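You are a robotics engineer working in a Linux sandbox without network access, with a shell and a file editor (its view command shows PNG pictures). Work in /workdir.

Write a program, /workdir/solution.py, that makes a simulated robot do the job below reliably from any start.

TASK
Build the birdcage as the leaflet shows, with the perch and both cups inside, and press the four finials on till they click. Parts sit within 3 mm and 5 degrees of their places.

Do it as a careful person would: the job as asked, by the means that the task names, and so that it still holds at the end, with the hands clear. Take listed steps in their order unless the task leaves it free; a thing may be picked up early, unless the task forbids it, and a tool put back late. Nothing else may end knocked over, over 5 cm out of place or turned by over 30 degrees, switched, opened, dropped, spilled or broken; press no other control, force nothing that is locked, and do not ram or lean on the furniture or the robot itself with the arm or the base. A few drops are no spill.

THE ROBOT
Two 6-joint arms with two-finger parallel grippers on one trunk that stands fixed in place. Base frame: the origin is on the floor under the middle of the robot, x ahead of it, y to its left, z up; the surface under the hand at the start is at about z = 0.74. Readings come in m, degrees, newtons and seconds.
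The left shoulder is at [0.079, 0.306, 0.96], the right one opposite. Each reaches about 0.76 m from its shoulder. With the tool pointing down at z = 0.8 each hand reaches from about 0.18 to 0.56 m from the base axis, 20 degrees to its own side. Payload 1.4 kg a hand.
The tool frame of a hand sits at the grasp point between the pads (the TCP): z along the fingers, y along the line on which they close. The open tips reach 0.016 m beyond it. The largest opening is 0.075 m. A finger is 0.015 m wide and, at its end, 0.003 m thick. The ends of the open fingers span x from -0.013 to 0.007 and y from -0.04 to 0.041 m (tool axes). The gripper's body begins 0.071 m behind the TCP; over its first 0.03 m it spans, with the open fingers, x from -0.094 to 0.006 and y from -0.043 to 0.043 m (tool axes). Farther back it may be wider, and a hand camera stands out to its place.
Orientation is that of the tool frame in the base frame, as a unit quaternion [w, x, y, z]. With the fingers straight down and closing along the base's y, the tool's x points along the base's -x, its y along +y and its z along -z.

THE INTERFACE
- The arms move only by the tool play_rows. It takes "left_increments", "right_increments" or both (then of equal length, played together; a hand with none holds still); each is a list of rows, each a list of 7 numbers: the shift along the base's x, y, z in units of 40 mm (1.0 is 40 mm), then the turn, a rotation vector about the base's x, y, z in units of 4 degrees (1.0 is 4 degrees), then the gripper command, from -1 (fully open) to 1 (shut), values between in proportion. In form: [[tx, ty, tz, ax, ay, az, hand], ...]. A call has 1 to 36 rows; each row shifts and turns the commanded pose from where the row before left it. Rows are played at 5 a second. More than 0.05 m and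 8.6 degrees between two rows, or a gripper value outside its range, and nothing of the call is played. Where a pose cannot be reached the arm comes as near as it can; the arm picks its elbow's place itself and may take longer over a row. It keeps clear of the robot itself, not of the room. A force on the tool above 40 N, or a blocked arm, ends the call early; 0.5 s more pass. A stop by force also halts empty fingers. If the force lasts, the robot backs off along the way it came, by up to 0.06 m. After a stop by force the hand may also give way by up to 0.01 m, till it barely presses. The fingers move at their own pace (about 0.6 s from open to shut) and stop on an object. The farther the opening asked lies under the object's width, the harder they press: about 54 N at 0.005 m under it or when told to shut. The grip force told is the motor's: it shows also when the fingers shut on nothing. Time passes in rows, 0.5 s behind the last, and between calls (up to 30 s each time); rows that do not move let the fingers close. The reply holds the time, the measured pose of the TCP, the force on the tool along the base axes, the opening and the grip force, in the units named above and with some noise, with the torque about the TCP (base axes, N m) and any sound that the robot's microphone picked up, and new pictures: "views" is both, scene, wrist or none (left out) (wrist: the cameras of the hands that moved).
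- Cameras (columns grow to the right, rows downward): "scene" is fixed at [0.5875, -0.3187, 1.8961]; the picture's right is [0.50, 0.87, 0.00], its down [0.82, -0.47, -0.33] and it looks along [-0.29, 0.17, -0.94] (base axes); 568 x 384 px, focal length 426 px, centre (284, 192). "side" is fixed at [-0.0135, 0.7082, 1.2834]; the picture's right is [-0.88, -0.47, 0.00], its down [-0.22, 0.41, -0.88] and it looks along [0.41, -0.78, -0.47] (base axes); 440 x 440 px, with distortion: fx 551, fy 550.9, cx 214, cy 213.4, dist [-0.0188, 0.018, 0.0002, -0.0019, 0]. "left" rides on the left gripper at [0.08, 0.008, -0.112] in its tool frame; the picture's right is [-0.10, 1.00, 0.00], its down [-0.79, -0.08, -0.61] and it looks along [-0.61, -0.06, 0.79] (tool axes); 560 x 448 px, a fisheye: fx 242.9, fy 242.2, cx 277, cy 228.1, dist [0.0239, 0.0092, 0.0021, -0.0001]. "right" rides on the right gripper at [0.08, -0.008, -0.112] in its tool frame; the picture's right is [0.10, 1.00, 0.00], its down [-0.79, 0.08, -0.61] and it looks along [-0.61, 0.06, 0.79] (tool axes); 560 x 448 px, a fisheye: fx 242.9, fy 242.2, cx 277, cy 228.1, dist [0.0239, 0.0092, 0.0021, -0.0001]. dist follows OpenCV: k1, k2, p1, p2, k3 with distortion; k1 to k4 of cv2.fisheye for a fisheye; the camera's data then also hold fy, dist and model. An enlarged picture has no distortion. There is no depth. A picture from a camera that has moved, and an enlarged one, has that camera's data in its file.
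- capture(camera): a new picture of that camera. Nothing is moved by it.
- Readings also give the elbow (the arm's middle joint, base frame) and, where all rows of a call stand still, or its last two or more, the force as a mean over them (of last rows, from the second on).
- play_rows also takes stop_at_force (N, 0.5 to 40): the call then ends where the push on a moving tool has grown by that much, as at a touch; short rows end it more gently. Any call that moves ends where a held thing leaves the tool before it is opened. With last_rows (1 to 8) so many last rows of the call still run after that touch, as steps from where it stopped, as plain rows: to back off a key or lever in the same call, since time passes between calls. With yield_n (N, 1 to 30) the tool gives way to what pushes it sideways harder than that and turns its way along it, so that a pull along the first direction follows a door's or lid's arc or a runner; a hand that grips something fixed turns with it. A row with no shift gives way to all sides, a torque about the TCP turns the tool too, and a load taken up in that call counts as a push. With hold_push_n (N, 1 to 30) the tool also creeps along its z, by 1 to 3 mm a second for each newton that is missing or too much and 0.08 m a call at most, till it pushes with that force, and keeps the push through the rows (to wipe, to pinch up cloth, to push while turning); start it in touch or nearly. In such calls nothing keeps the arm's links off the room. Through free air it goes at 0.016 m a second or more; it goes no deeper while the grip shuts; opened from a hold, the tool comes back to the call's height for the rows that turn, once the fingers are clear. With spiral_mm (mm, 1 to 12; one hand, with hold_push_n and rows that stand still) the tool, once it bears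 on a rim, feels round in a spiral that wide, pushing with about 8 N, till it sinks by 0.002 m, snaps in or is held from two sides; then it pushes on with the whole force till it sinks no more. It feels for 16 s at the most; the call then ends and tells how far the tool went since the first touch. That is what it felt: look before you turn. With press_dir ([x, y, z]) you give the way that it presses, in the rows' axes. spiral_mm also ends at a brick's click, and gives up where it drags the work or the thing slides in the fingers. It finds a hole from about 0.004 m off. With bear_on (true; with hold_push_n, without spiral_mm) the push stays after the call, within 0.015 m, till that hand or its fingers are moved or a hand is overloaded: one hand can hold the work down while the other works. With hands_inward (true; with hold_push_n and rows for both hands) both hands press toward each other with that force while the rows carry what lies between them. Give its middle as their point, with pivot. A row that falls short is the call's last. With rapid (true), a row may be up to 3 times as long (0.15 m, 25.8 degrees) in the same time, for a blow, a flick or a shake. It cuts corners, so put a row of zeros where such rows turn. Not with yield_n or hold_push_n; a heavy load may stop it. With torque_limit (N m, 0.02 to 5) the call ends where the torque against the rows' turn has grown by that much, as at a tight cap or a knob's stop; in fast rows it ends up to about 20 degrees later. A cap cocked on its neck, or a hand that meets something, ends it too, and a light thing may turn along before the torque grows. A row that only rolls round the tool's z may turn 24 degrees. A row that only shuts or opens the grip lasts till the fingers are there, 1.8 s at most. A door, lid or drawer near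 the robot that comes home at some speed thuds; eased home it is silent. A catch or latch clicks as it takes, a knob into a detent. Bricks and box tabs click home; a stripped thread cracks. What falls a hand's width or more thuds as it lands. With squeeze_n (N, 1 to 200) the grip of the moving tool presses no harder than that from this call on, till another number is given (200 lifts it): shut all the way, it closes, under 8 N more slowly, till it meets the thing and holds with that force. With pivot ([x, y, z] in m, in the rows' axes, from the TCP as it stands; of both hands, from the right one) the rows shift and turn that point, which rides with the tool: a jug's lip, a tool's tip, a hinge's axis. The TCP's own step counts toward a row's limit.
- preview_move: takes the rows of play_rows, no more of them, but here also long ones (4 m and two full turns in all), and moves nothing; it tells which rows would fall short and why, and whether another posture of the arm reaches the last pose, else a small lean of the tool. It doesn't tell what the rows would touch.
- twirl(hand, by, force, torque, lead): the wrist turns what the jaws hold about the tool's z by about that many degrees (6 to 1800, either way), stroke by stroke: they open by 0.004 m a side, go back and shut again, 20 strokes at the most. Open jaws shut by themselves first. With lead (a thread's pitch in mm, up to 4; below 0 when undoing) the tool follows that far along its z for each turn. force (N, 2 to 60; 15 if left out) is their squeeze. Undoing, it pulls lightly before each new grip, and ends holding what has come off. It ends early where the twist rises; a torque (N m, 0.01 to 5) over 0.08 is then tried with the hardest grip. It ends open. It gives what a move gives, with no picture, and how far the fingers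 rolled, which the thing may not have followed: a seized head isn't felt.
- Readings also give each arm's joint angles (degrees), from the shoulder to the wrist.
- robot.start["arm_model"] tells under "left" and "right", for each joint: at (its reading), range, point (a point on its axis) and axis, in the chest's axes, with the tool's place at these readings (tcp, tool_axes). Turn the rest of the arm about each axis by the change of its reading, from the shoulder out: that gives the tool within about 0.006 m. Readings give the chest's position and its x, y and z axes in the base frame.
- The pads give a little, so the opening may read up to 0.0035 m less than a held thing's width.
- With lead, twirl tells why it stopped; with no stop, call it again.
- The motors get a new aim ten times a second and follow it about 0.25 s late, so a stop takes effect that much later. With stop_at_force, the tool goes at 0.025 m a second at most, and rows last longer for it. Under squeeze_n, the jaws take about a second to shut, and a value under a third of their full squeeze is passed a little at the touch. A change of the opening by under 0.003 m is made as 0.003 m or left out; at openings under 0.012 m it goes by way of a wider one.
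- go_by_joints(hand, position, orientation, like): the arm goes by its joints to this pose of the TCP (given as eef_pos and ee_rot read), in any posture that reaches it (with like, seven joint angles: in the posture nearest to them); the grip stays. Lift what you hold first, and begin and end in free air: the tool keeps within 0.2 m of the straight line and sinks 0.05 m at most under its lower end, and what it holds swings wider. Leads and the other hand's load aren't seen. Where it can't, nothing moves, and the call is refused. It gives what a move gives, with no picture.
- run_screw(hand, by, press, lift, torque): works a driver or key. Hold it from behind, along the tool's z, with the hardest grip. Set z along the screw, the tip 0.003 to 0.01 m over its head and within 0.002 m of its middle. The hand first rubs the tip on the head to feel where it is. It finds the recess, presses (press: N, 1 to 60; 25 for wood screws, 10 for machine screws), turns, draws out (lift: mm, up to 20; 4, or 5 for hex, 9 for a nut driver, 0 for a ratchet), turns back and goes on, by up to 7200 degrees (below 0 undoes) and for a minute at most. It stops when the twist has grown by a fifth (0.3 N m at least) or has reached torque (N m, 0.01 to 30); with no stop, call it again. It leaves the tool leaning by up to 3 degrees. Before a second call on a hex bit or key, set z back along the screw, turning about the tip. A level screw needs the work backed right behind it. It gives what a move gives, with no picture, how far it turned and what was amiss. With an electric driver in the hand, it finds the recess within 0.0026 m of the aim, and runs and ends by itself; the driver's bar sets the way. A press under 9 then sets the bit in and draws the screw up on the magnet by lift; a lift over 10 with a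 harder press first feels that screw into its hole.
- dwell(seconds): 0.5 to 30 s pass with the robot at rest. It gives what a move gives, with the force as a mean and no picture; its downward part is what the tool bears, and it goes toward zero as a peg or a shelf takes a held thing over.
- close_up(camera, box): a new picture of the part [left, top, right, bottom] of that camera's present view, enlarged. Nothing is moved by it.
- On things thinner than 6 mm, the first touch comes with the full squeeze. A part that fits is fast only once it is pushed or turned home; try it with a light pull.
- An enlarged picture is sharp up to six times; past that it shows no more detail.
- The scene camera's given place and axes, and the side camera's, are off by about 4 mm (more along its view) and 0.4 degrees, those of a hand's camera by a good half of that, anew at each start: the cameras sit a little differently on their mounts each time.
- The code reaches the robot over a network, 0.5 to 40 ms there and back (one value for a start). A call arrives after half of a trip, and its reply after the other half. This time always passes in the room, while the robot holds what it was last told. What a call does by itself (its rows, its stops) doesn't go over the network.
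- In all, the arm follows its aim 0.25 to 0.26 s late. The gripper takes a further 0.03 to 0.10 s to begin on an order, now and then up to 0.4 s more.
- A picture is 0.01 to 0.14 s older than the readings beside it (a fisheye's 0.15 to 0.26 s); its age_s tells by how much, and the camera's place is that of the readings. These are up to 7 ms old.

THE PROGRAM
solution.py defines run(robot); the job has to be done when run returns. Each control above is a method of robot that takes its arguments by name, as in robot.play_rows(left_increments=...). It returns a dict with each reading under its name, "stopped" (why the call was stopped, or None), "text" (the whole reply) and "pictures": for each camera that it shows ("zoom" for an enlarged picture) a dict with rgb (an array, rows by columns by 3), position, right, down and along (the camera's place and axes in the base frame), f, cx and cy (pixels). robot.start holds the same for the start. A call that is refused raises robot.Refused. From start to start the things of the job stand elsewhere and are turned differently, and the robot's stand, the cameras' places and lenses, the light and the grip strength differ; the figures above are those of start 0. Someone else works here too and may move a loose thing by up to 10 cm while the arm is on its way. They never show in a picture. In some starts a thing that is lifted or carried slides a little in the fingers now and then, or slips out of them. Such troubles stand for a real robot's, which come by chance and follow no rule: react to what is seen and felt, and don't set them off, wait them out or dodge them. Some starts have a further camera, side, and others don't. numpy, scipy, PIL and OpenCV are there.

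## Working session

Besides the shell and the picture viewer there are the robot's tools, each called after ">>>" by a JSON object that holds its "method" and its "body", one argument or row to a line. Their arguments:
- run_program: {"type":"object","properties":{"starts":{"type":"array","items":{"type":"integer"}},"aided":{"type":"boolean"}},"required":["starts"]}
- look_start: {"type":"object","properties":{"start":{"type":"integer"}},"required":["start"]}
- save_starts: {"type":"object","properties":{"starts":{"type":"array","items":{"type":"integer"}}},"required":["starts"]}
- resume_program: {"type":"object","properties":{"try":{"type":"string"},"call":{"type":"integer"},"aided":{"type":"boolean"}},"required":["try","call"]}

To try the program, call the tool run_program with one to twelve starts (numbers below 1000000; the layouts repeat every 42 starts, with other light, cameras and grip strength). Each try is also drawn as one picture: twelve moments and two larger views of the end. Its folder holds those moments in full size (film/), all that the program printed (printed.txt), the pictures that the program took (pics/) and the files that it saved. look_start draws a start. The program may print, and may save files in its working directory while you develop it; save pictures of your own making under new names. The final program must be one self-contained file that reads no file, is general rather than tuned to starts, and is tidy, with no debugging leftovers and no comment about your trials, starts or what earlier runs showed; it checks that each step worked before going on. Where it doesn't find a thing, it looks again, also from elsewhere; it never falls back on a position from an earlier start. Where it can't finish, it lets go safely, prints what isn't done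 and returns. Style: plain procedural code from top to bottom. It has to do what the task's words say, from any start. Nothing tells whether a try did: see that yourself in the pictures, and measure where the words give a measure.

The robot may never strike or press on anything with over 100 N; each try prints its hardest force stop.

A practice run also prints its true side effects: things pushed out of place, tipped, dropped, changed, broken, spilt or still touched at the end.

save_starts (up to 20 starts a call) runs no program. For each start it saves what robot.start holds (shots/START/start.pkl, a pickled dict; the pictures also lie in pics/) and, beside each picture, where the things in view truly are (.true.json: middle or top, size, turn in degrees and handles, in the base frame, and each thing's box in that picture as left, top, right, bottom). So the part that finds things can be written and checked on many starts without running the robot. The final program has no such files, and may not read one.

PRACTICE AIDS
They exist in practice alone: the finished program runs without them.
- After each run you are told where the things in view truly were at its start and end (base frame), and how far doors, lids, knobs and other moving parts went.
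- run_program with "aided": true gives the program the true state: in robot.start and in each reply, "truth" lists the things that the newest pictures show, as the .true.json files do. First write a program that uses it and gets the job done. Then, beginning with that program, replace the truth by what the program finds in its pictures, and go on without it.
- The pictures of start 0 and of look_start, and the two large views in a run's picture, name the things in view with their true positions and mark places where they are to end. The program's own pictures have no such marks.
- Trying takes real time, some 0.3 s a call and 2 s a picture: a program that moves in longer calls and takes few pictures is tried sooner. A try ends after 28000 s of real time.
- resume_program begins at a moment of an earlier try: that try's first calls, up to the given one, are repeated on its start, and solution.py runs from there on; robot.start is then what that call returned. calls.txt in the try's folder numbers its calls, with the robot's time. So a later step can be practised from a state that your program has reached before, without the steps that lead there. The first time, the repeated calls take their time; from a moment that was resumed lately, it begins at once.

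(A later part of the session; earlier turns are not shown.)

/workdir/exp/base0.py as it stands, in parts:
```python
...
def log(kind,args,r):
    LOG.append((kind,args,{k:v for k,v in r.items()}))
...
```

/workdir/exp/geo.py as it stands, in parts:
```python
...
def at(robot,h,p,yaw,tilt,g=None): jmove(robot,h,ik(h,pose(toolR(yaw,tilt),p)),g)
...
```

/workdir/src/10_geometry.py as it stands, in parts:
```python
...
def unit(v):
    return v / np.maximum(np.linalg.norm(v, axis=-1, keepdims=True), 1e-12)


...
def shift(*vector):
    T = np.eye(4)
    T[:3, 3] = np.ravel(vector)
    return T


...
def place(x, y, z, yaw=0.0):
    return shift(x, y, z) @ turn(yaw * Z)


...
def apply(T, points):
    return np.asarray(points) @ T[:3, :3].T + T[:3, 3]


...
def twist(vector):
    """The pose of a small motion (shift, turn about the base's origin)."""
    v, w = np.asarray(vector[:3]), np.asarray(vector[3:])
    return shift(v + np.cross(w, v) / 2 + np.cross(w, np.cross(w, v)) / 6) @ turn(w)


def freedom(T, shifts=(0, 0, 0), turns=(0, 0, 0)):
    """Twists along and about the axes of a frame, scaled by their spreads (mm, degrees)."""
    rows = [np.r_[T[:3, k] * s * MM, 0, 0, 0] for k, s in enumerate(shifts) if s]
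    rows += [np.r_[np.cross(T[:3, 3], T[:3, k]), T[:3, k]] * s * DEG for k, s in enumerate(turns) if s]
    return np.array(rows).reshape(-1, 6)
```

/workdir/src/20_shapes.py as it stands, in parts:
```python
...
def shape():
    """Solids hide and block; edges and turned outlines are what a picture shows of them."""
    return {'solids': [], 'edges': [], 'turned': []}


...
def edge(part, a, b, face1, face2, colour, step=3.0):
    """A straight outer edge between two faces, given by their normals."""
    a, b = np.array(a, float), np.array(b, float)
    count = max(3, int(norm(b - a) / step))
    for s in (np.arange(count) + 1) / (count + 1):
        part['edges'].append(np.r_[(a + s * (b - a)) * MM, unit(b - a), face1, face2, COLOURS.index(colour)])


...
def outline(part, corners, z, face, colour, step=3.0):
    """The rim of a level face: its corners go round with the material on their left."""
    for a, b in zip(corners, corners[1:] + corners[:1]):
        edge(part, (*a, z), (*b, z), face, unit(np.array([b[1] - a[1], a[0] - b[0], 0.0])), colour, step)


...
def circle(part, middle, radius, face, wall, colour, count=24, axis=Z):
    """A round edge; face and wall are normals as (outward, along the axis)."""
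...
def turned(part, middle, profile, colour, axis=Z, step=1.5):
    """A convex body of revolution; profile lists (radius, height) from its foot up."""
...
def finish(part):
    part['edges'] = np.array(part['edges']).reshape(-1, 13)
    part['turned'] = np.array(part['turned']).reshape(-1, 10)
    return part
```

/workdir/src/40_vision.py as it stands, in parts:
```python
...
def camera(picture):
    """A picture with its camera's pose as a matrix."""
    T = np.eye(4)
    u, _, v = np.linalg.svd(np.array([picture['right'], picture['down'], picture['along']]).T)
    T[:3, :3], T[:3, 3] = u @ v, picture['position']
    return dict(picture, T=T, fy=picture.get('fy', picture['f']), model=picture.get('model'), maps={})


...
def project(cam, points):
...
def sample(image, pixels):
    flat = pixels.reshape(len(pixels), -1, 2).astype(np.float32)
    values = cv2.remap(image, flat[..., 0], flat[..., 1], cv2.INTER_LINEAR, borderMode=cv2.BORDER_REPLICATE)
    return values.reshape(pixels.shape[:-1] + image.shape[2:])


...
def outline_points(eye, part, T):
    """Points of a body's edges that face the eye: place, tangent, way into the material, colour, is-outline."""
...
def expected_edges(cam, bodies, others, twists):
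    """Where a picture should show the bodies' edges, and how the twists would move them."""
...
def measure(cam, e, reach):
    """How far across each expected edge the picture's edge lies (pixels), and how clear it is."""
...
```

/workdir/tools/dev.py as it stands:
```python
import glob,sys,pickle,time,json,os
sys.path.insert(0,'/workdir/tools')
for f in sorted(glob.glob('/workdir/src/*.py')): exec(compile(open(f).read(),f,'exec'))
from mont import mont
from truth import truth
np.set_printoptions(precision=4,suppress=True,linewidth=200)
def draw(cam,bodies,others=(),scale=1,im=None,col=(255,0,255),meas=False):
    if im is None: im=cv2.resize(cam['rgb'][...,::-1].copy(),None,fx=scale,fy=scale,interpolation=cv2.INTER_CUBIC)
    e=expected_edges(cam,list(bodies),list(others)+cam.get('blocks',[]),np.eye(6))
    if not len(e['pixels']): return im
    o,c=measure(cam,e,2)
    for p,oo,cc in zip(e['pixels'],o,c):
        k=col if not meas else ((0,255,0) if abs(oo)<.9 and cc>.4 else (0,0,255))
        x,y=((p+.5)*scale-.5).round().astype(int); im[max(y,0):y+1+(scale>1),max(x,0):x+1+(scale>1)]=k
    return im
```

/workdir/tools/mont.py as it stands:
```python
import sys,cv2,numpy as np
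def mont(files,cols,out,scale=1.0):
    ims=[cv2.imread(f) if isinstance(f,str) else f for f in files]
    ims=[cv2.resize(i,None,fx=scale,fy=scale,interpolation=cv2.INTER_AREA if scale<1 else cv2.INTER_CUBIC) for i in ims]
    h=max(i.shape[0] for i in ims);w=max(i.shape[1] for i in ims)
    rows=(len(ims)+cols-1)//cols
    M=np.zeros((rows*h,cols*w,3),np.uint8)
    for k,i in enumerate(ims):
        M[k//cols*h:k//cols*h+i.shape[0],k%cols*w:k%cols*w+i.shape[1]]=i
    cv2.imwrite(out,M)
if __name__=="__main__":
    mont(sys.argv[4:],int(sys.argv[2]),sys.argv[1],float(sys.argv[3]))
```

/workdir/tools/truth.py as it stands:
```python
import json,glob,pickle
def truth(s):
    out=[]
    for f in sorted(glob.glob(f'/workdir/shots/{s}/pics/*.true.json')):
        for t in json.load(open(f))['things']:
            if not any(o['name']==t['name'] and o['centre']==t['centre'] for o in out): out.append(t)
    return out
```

View /workdir/my/m.png

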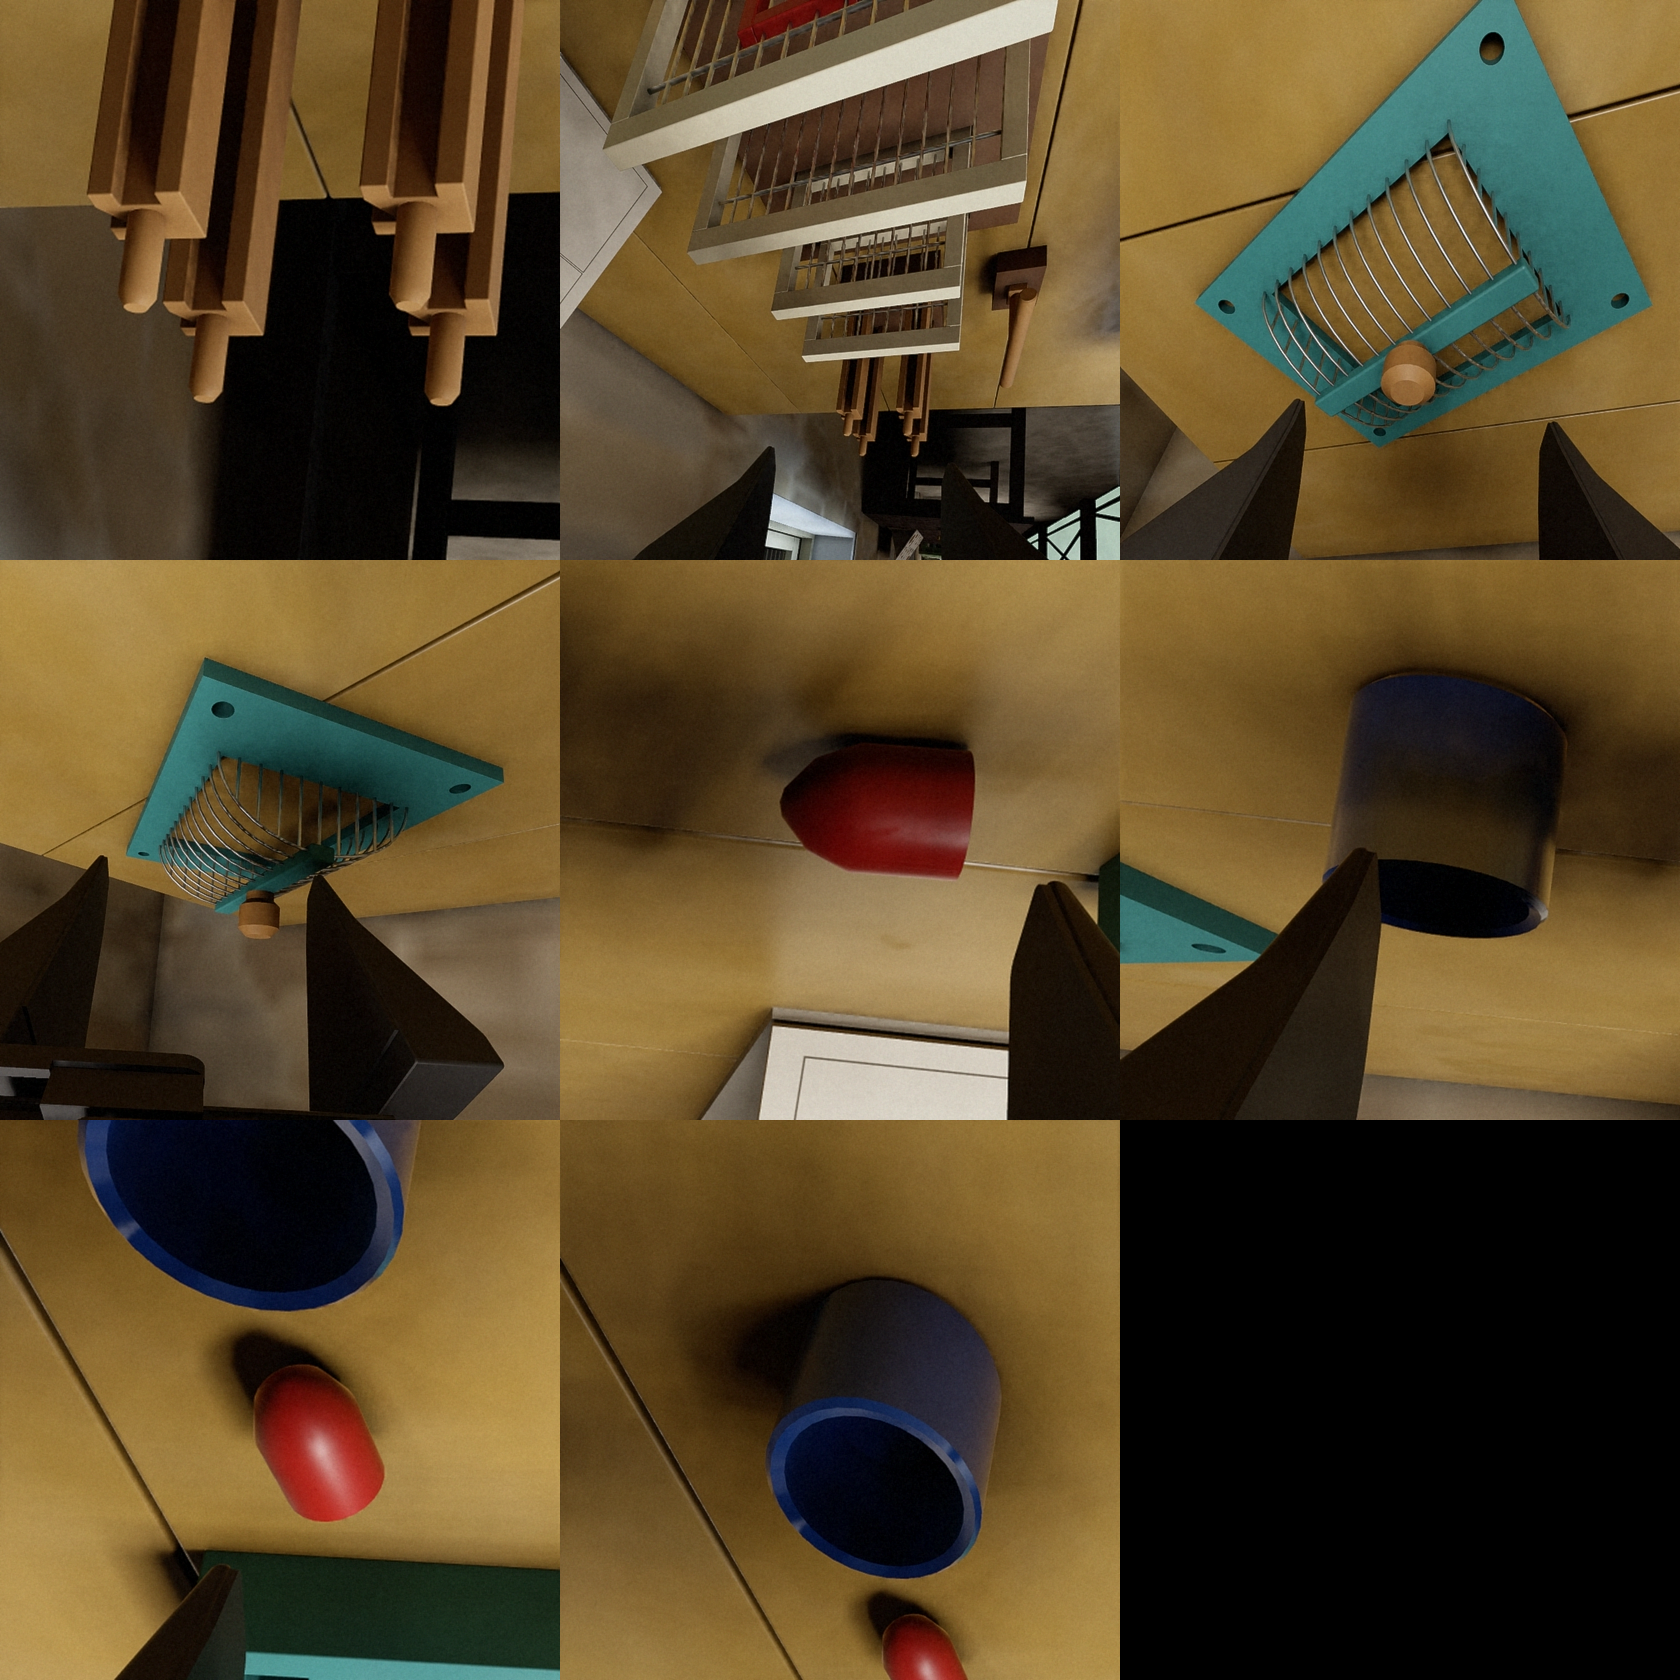

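```bash
cd /workdir
cat > tools/shapefit.py <<'E'
exec(open('/workdir/tools/dev.py').read())
def loadpic(path):
    c=json.load(open(path+'.json')); c['rgb']=cv2.imread(path+'.png')[...,::-1].copy(); return camera(c)
def shapefit(build,P,free,cams,iters=5,reach=(6,4,3,2,2),camsig=(5,1.5),groups=None):
    """build(P)->bodies ; optimise P[free] and each camera group's pose"""
    groups=groups or [[i] for i in range(len(cams))]
    for it in range(iters):
        bodies=build(P); rows=[];rhs=[];W=[]
        alts=[build({**P,k:P[k]+1e-3}) for k in free]
        n=len(free)+6*len(groups)
        for gi,g in enumerate(groups):
          tw=freedom(cams[g[0]]['T'],(1,1,1),(1,1,1))
          for ci in g:
            cam=cams[ci]; eye=cam['T'][:3,3]
            base=np.vstack([outline_points(eye,p,T) for p,T in bodies])
            e=expected_edges(cam,bodies,cam.get('blocks',[]),tw)
            if len(e['pixels'])<5: continue
            o,c=measure(cam,e,reach[min(it,len(reach)-1)])
            J=np.zeros((len(o),n)); J[:,len(free)+6*gi:len(free)+6*gi+6]=np.einsum('ni,nim->nm',e['across'],e['moves'])
            from scipy.spatial import cKDTree
            for k,alt in enumerate(alts):
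                A=np.vstack([outline_points(eye,p,T) for p,T in alt])
                d,idx=cKDTree(np.c_[A[:,:3]]).query(e['points'])
                J[:,k]=np.where(d<2e-5,((project(cam,A[idx,:3])-e['pixels'])*e['across']).sum(1)/1e-3,0)
            rows.append(J);rhs.append(o);W.append(c)
        J=np.vstack(rows);o=np.hstack(rhs);c=np.hstack(W);x=np.zeros(n);r=reach[min(it,len(reach)-1)]
        pri=np.r_[[1/3.**2]*len(free),([1/camsig[0]**2]*3+[1/camsig[1]**2]*3)*len(groups)]
        for wd in (r,r/2,r/3,r/3,r/3):
            w=c/(1+((o-J@x)/wd)**2)**2; H=(J.T*w)@J+np.diag(pri); x=np.linalg.solve(H,J.T@(w*o))
        for k,name in enumerate(free): P[name]+=x[k]
        for gi,g in enumerate(groups):
            mv=inv(twist(x[len(free)+6*gi:len(free)+6*gi+6]@freedom(cams[g[0]]['T'],(1,1,1),(1,1,1))))
            for ci in g: cams[ci]['T']=mv@cams[ci]['T']
    sd=np.sqrt(np.diag(inv(H)))
    print(' '.join('%s=%.2f(%.2f)'%(k,P[k],s) for k,s in zip(free,sd)),'| share %.2f'%((c*(np.abs(o-J@x)<.9)).mean()))
def align(cams,bodies,sig=(10,3)):
    f=fit(cams,bodies,freedom(cams[0]['T'],[sig[0]]*3,[sig[1]]*3))
    for c in cams: c['T']=inv(f['move'])@c['T']
    return round(f['share'],2)
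E
cat > /tmp/t.py <<'E'
exec(open('/workdir/tools/shapefit.py').read())
def roof(P):
    r=shape(); t=P['t']
    a,b=P['ix'],P['iy']
    for lo,hi in (((-103,-78),(103,-b)),((-103,b),(103,78)),((-103,-b),(-a,b)),((a,-b),(103,b))): box(r,(*lo,0),(*hi,t))
    rect=[(-103,-78),(103,-78),(103,78),(-103,78)]
    outline(r,rect,t,Z,'teal'); outline(r,rect,0,-Z,'teal'); outline(r,[(-a,-b),(-a,b),(a,b),(a,-b)],t,Z,'teal')
    for x,y in rect: edge(r,(x,y,0),(x,y,t),X*np.sign(x),Y*np.sign(y),'teal',2)
    for x in(-1,1):
        for y in(-1,1): circle(r,(x*P['hx'],y*P['hy'],t),P['hr'],(0,1),(-1,0),'teal')
    box(r,(-P['rx'],-P['ry'],P['r0']),(P['rx'],P['ry'],P['r1']),'teal')
    turned(r,(0,0,0),[(P['k0'],P['r1']),(P['kr'],P['k1']),(P['kr'],P['k2']),(P['k3'],P['k4'])],'wood')
    circle(r,(0,0,P['k4']),P['k3'],(0,1),(.7,.7),'wood'); circle(r,(0,0,P['k2']),P['kr'],(.7,.7),(1,0),'wood')
    return [(finish(r),place(.54,-.484,TABLE,-66*DEG))]
P=dict(t=8.1,ix=62.1,iy=50.1,hx=90,hy=65,hr=4.5,rx=63.1,ry=6.1,r0=50.1,r1=58.1,k0=8,kr=11,k1=63.1,k2=77.1,k3=7,k4=81.1)
cams=[loadpic('runs/008_start7/pics/056_zoom'),loadpic('runs/008_start7/pics/060_zoom'),loadpic('runs/005_start7/pics/012_zoom')]
print([align([c],roof(P)) for c in cams])
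shapefit(roof,P,list(P),cams,8,(12,10,8,5,3,2))
mont([draw(c,roof(P),scale=1,meas=True) for c in cams],3,'my/m.png')
E
python3 /tmp/t.py
```

```text
[np.float64(0.54), np.float64(0.63), np.float64(0.6)]
t=7.71(0.08) ix=61.94(0.06) iy=53.94(0.05) hx=89.95(0.06) hy=64.95(0.06) hr=4.51(0.04) rx=67.74(0.13) ry=6.79(0.05) r0=51.62(0.15) r1=51.65(0.13) k0=5.34(0.26) kr=12.92(0.06) k1=61.90(0.32) k2=75.77(0.16) k3=7.98(0.08) k4=80.90(0.15) | share 0.84
```

View /workdir/my/m.png

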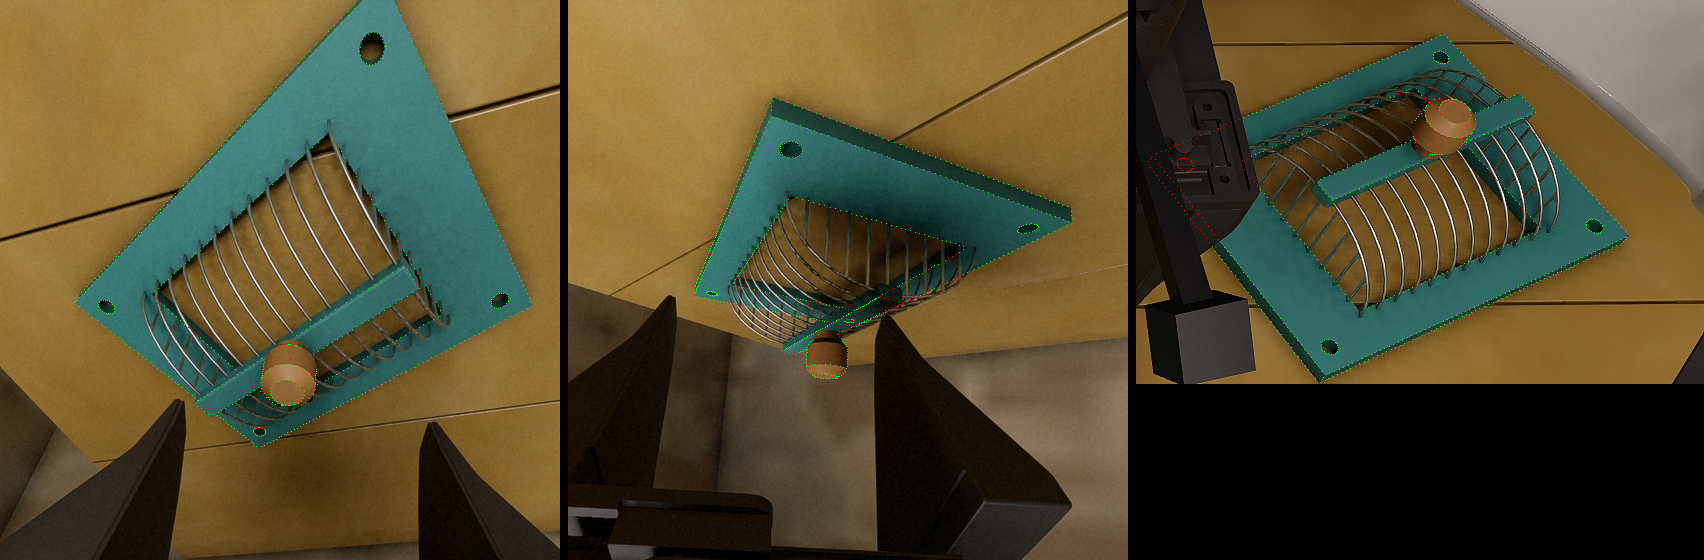

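```bash
cd /workdir
cat > /tmp/rack.py <<'E'
exec(open('/workdir/tools/shapefit.py').read())
def post(P):
    r=shape(); g,d,H=P['gw']/2,10-P['gd'],P['H']
    # grooves on +x and +y of own frame
    pts=[(-10,-10),(10,-10),(10,-g),(d,-g),(d,g),(10,g),(10,10),(g,10),(g,d),(-g,d),(-g,10),(-10,10)]
    outline(r,pts,H,Z,'wood',1.5)
    for i in (0,1,2,5,6,7,10,11):
        a,b,c=[np.array([*pts[(i+k)%12],0.]) for k in(-1,0,1)]
        edge(r,b,b+H*Z,unit(np.cross(b-a,Z)),unit(np.cross(c-b,Z)),'wood',4)
    for lo,hi in (((-10,-10),(d,d)),((-10,-10),(10,-g)),((-10,-10),(-g,10)),((g,g),(10,10))): box(r,(*lo,0),(*hi,H))
    turned(r,(0,0,0),[(P['pr'],H),(P['pr'],P['p1']),(P['pt'],P['p2'])],'wood',step=1)
    circle(r,(0,0,P['p2']),P['pt'],(0,1),(.7,.7),'wood',12)
    return finish(r)
def panel(P,w):
    r=shape(); h=w/2; s=P['st']
    box(r,(-h,-4,128-P['tr']),(h,4,128),'cream',4,('-x','+x'));box(r,(-h,-4,0),(h,4,P['br']),'cream',4,('-x','+x'))
    for k in(-1,1):
        box(r,(min(k*h,k*(h-s)),-4,0),(max(k*h,k*(h-s)),4,128),'cream',4,('-z','+z'))
        edge(r,(k*h,-4,128),(k*h,4,128),k*X,Z,'cream',2)
    return finish(r)
def perch(P):
    r=shape(); b=P['bz']
    turned(r,(0,0,b),[(P['brad'],-58),(P['brad'],58)],'wood',X,4)
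    for k in(-1,1): circle(r,(58*k,0,b),P['brad'],(0,k),(1,0),'wood',16,X)
    turned(r,(0,0,0),[(P['sr'],P['c1']),(P['sr'],b)],'wood',Z,3)
    box(r,(-P['cw'],-P['cw'],0),(P['cw'],P['cw'],P['c1']),'wood',2)
    return finish(r)
def rack(P):
    r=shape()
    box(r,(-P['rx'],P['ry0'],0),(P['rx'],P['ry1'],P['rh']),'brown',6)
    box(r,(10-P['hx'],224-P['hy'],0),(10+P['hx'],224+P['hy'],P['hh']),'brown',4)
    box(r,(-105-P['sx'],214-P['sx'],0),(-105+P['sx'],214+P['sx'],P['sh']),'brown',4)
    O=place(.405,.121,TABLE); out=[(finish(r),O)]
    for k,w in enumerate((169,169,119,119)): out.append((panel(P,w),O@shift(0,.046*k,.006)))
    po=post(P)
    for x in(-18,38):
        for y in(198,250): out.append((po,O@place(x*MM,y*MM,P['hh']*MM,-90*DEG)))
    out.append((perch(P),O@place(-.105,.214,P['sh']*MM,-90*DEG)))
    return out
P=dict(gw=9.01,gd=5.01,H=129.1,pr=4,p1=146.1,pt=2.5,p2=148.1,st=10.1,tr=14.1,br=24.1,bz=56,brad=8,sr=6,c1=6.1,cw=8.1,rx=100.1,ry0=-23.1,ry1=161.1,rh=24,hx=48.1,hy=46.1,hh=24,sx=22.1,sh=24)
names=['008_start7/pics/045_zoom','008_start7/pics/051_zoom','008_start7/pics/050_zoom','006_start7/pics/044_zoom','006_start7/pics/048_zoom','006_start7/pics/052_zoom','006_start7/pics/056_zoom','005_start7/pics/010_zoom','005_start7/pics/011_zoom']
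cams=[loadpic('runs/'+n) for n in names]
B=rack(P)
print([align(cams[:1],B),align(cams[1:3],B)]+[align([c],B) for c in cams[3:]])
shapefit(rack,P,list(P),cams,7,(10,8,6,4,3,2),groups=[[0],[1,2]]+[[i] for i in range(3,9)])
mont([draw(c,rack(P),scale=1,meas=True) for c in cams],3,'my/m.png')
E
python3 /tmp/rack.py
```

```text
[np.float64(0.45), np.float64(0.61), np.float64(0.58), np.float64(0.61), np.float64(0.66), np.float64(0.59), np.float64(0.76), np.float64(0.8)]
gw=9.13(0.06) gd=5.01(0.05) H=130.37(0.12) pr=4.04(0.02) p1=148.09(0.19) pt=2.41(0.04) p2=150.71(0.13) st=9.59(0.04) tr=13.56(0.05) br=21.84(0.06) bz=59.67(0.15) brad=6.46(0.03) sr=5.99(0.06) c1=7.36(0.18) cw=7.84(0.06) rx=95.94(0.05) ry0=-14.93(0.10) ry1=152.94(0.07) rh=18.64(0.09) hx=45.88(0.06) hy=43.96(0.07) hh=21.30(0.12) sx=21.92(0.06) sh=21.78(0.13) | share 0.76
```

View /workdir/my/m.png

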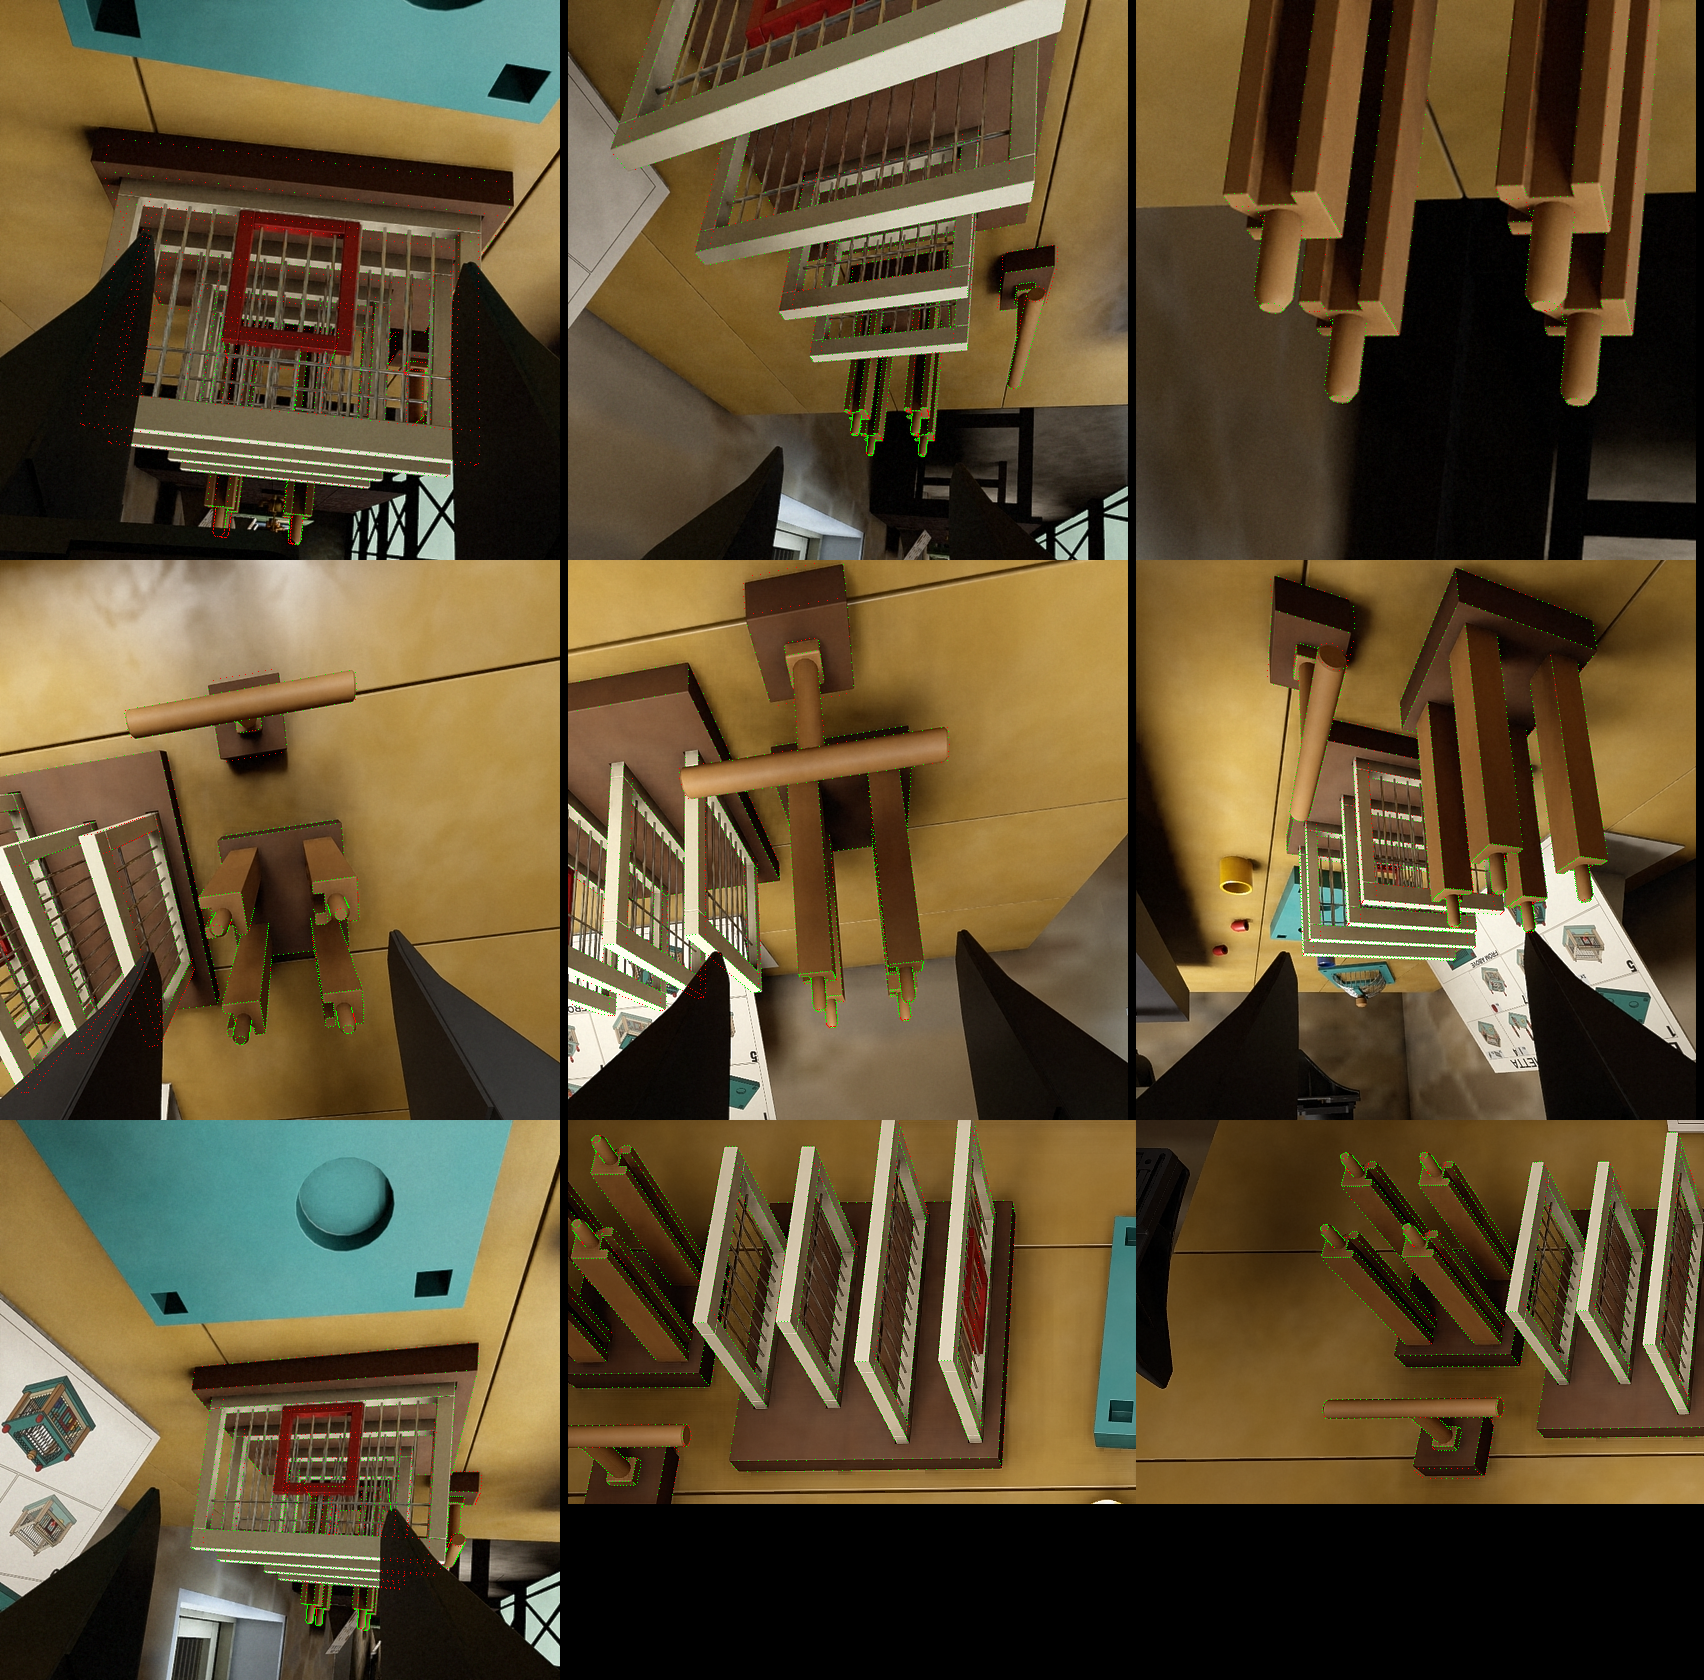

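```bash
cd /workdir
cat > /tmp/t.py <<'E'
exec(open('/workdir/tools/shapefit.py').read())
from scipy.spatial.transform import Rotation as Rot
L=pickle.load(open('runs/008_start7/log.pkl','rb'))
Z_=[]
for k,a,r in L:
    if k=='play': last=r
    if k=='zoom':
        w,x,y,z=last['left_ee_rot'];T=np.eye(4);T[:3,:3]=Rot.from_quat([x,y,z,w]).as_matrix();T[:3,3]=last['left_eef_pos']
        Z_.append((camera(r['pictures']['zoom']),T))
def ortho(cam,T,ax,val,u0,u1,v0,v1,s,gam=.5):
    u,v=np.meshgrid(np.arange(u0*s,u1*s)/s,np.arange(v0*s,v1*s)/s)
    P=np.stack([u,0*u+val,v],-1) if ax=='y' else np.stack([0*u+val,u,v],-1)
    im=sample(cam['rgb'],project(cam,apply(T,P*MM)))[...,::-1]
    im=(255*np.clip(im/140.,0,1)**gam).astype('u1').copy()
    st=10 if s>3 else 20
    for a in range(u0,u1,st): cv2.line(im,(int((a-u0)*s),0),(int((a-u0)*s),9999),(0,255,255) if a else (0,0,255),1); cv2.putText(im,str(a),(int((a-u0)*s),10),0,.35,(255,255,255))
    for a in range(v0,v1,st): cv2.line(im,(0,int((a-v0)*s)),(9999,int((a-v0)*s)),(0,255,255) if a else (0,0,255),1); cv2.putText(im,str(a),(0,int((a-v0)*s)),0,.35,(255,255,255))
    return im
mont([ortho(*Z_[10],'y',-42,-100,30,-100,40,4.5),ortho(*Z_[14],'x',-3,-60,70,-100,40,4.5),ortho(*Z_[12],'x',-3,-70,70,-100,40,4.2),ortho(*Z_[6],'y',0,-140,120,-240,40,2.25),ortho(*Z_[7],'x',-44,-120,140,-240,40,2.25),ortho(*Z_[2],'x',0,-120,140,-240,40,2.25)],3,'my/m.png')
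E
python3 /tmp/t.py
```

```text
(no output)
```

View /workdir/my/m.png

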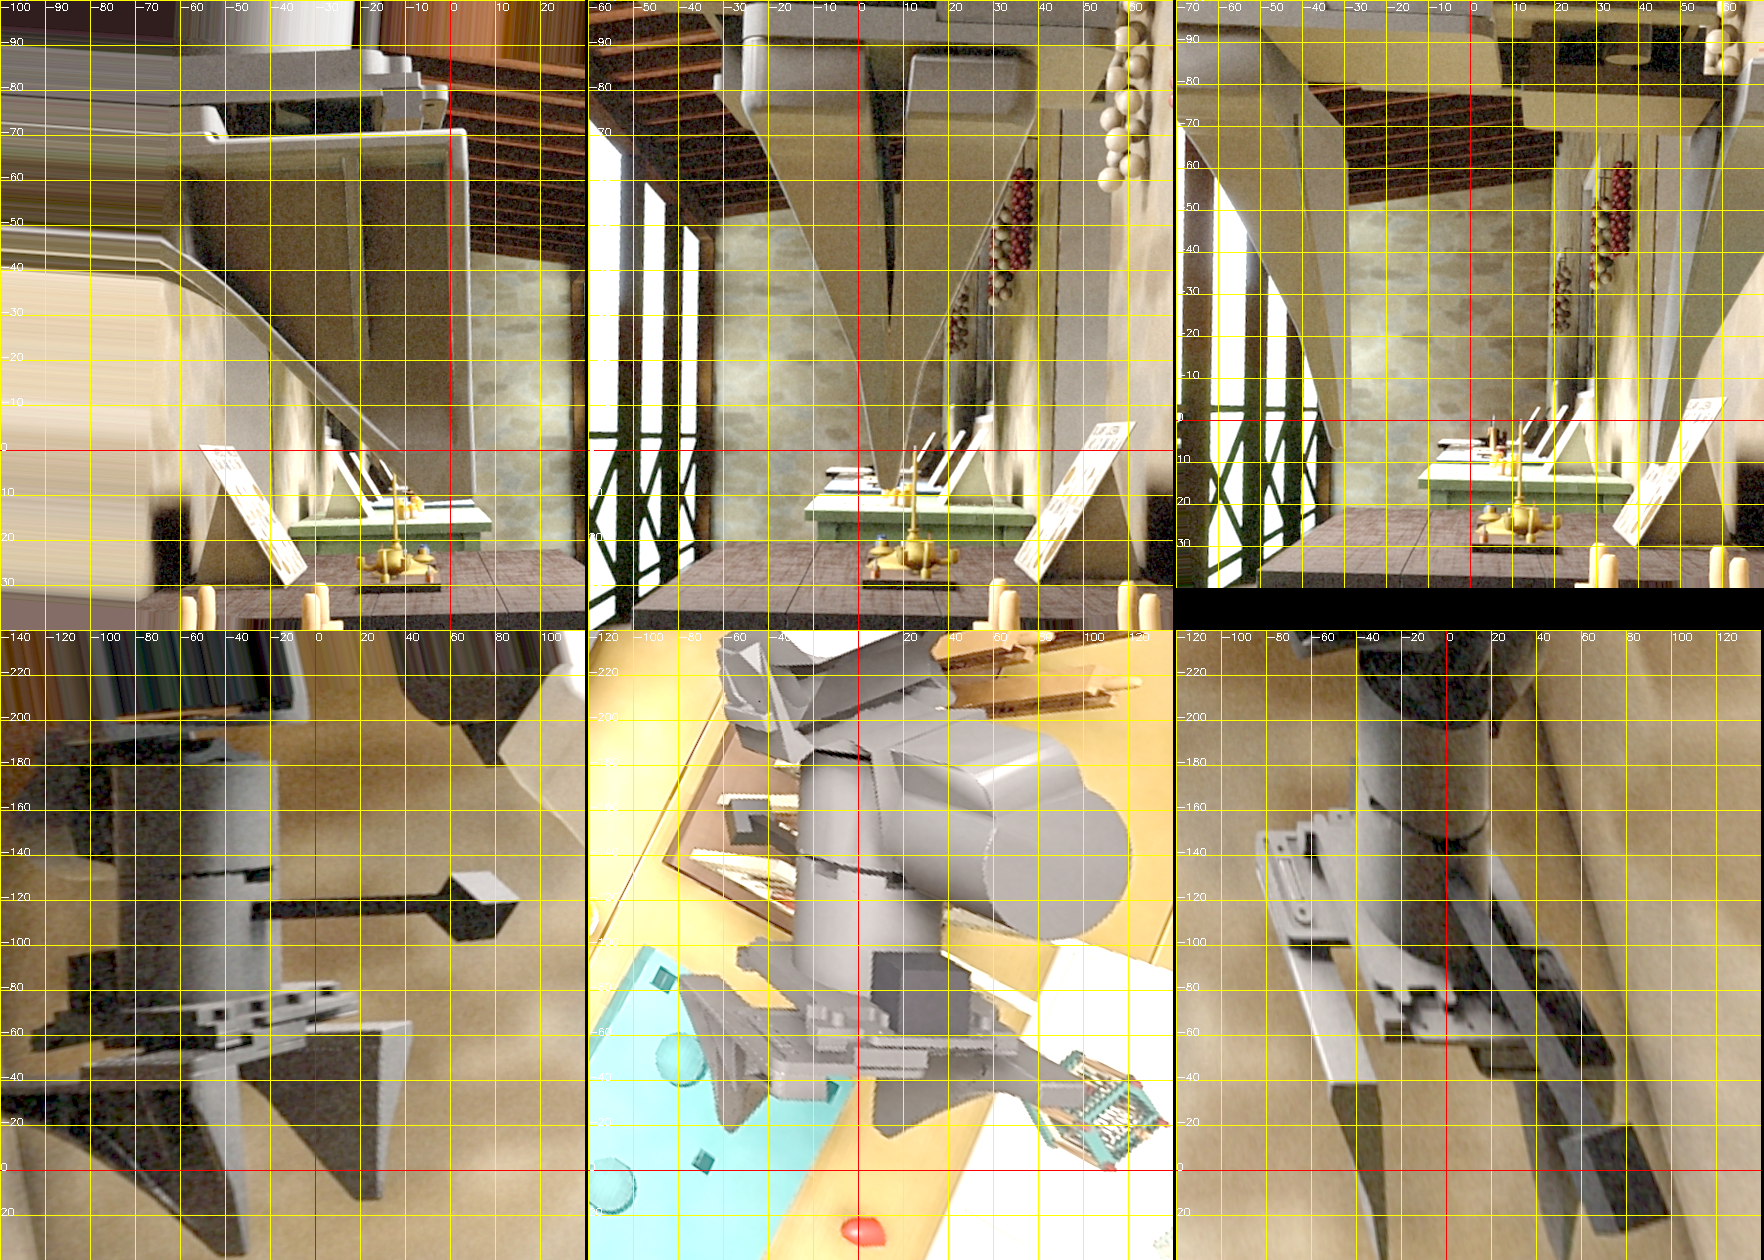

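```bash
cd /workdir
cat > /tmp/t.py <<'E'
exec(open('/workdir/tools/shapefit.py').read())
from scipy.spatial.transform import Rotation as Rot
def fingers(P,h=37.45):
    r=shape()
    for s in(1,-1):
        out=[(P['xf'],P['t0'],P['zt']),(P['xf'],P['t1'],-3),(P['xf'],P['t2'],-15),(P['xf'],P['t3'],-30),(P['xf'],P['t4'],-55)]
        back=[(P['b0'],0,P['zt']),(P['b1'],0,-3),(P['b2'],0,-20),(P['b3'],0,-40)]
        f=lambda p:(p[0],s*(h+p[1]),p[2])
        for a,b in zip(out,out[1:]): edge(r,f(a),f(b),X,s*Y,'black',1.5)
        for a,b in zip(back,back[1:]): edge(r,f(a),f(b),-s*Y,unit(np.array([-1,0,1.])),'black',1.5)
        edge(r,f(back[0]),f((P['xf'],0,P['zt'])),-s*Y,Z,'black',1.5)
        edge(r,f(out[0]),f((P['xf'],0,P['zt'])),X,Z,'black',1.5)
    return [(finish(r),np.eye(4))]
def tool(r,h):
    w,x,y,z=r[h+'_ee_rot'];T=np.eye(4);T[:3,:3]=Rot.from_quat([x,y,z,w]).as_matrix();T[:3,3]=r[h+'_eef_pos'];return T
P=dict(xf=5.,zt=12.,t0=2.5,t1=4.5,t2=7.,t3=12.,t4=22.,b0=-3.,b1=-15.,b2=-35.,b3=-58.)
cams=[]
for s in range(46):
    st=pickle.load(open(f'shots/{s}/start.pkl','rb'))
    for h in('left','right'):
        c=camera(st['pictures'][h]); c['T']=inv(tool(st,h))@c['T']; c['T0']=c['T'].copy(); cams.append(c)
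for rep in range(2):
    for c in cams:
        c['T']=c['T0'].copy(); c['sh']=align([c],fingers(P),(2,.2)); c['maps']={}
    good=[c for c in cams if c['sh']>.45]
    shapefit(fingers,P,list(P),good,4,(3,3,2,2),camsig=(1.5,.1))
    for k in (0,1):
        D=np.array([(c['T']-c['T0'])[:3,3]*1000 for c in cams[k::2] if c['sh']>.45]); print(len(D),D.mean(0),D.std(0),np.median([c['sh'] for c in cams]))
mont([draw(c,fingers(P),scale=3,meas=True)[500:1000,400:1300] for c in cams[:6]],2,'my/m.png')
E
python3 /tmp/t.py
```

```text
xf=4.30(0.21) zt=10.81(0.18) t0=2.60(0.07) t1=5.19(0.06) t2=7.21(0.08) t3=13.39(0.10) t4=23.81(0.10) b0=-6.48(0.30) b1=-19.08(0.27) b2=-29.61(0.25) b3=-42.47(0.28) | share 0.93
33 [-2.3272  0.0477 -2.8351] [2.3846 1.04   2.3472] 0.475
21 [-1.7998  0.1862 -3.3772] [2.4062 1.3781 1.5107] 0.475
xf=4.31(0.16) zt=11.35(0.14) t0=2.58(0.06) t1=5.25(0.05) t2=7.36(0.07) t3=13.66(0.08) t4=24.07(0.08) b0=-6.56(0.23) b1=-19.44(0.21) b2=-29.87(0.20) b3=-42.85(0.22) | share 0.88
46 [-2.252  -0.0378 -2.4511] [2.2352 1.2811 2.345 ] 0.915
46 [-1.3602  0.0318 -3.4929] [2.4401 1.3562 2.2256] 0.915
```

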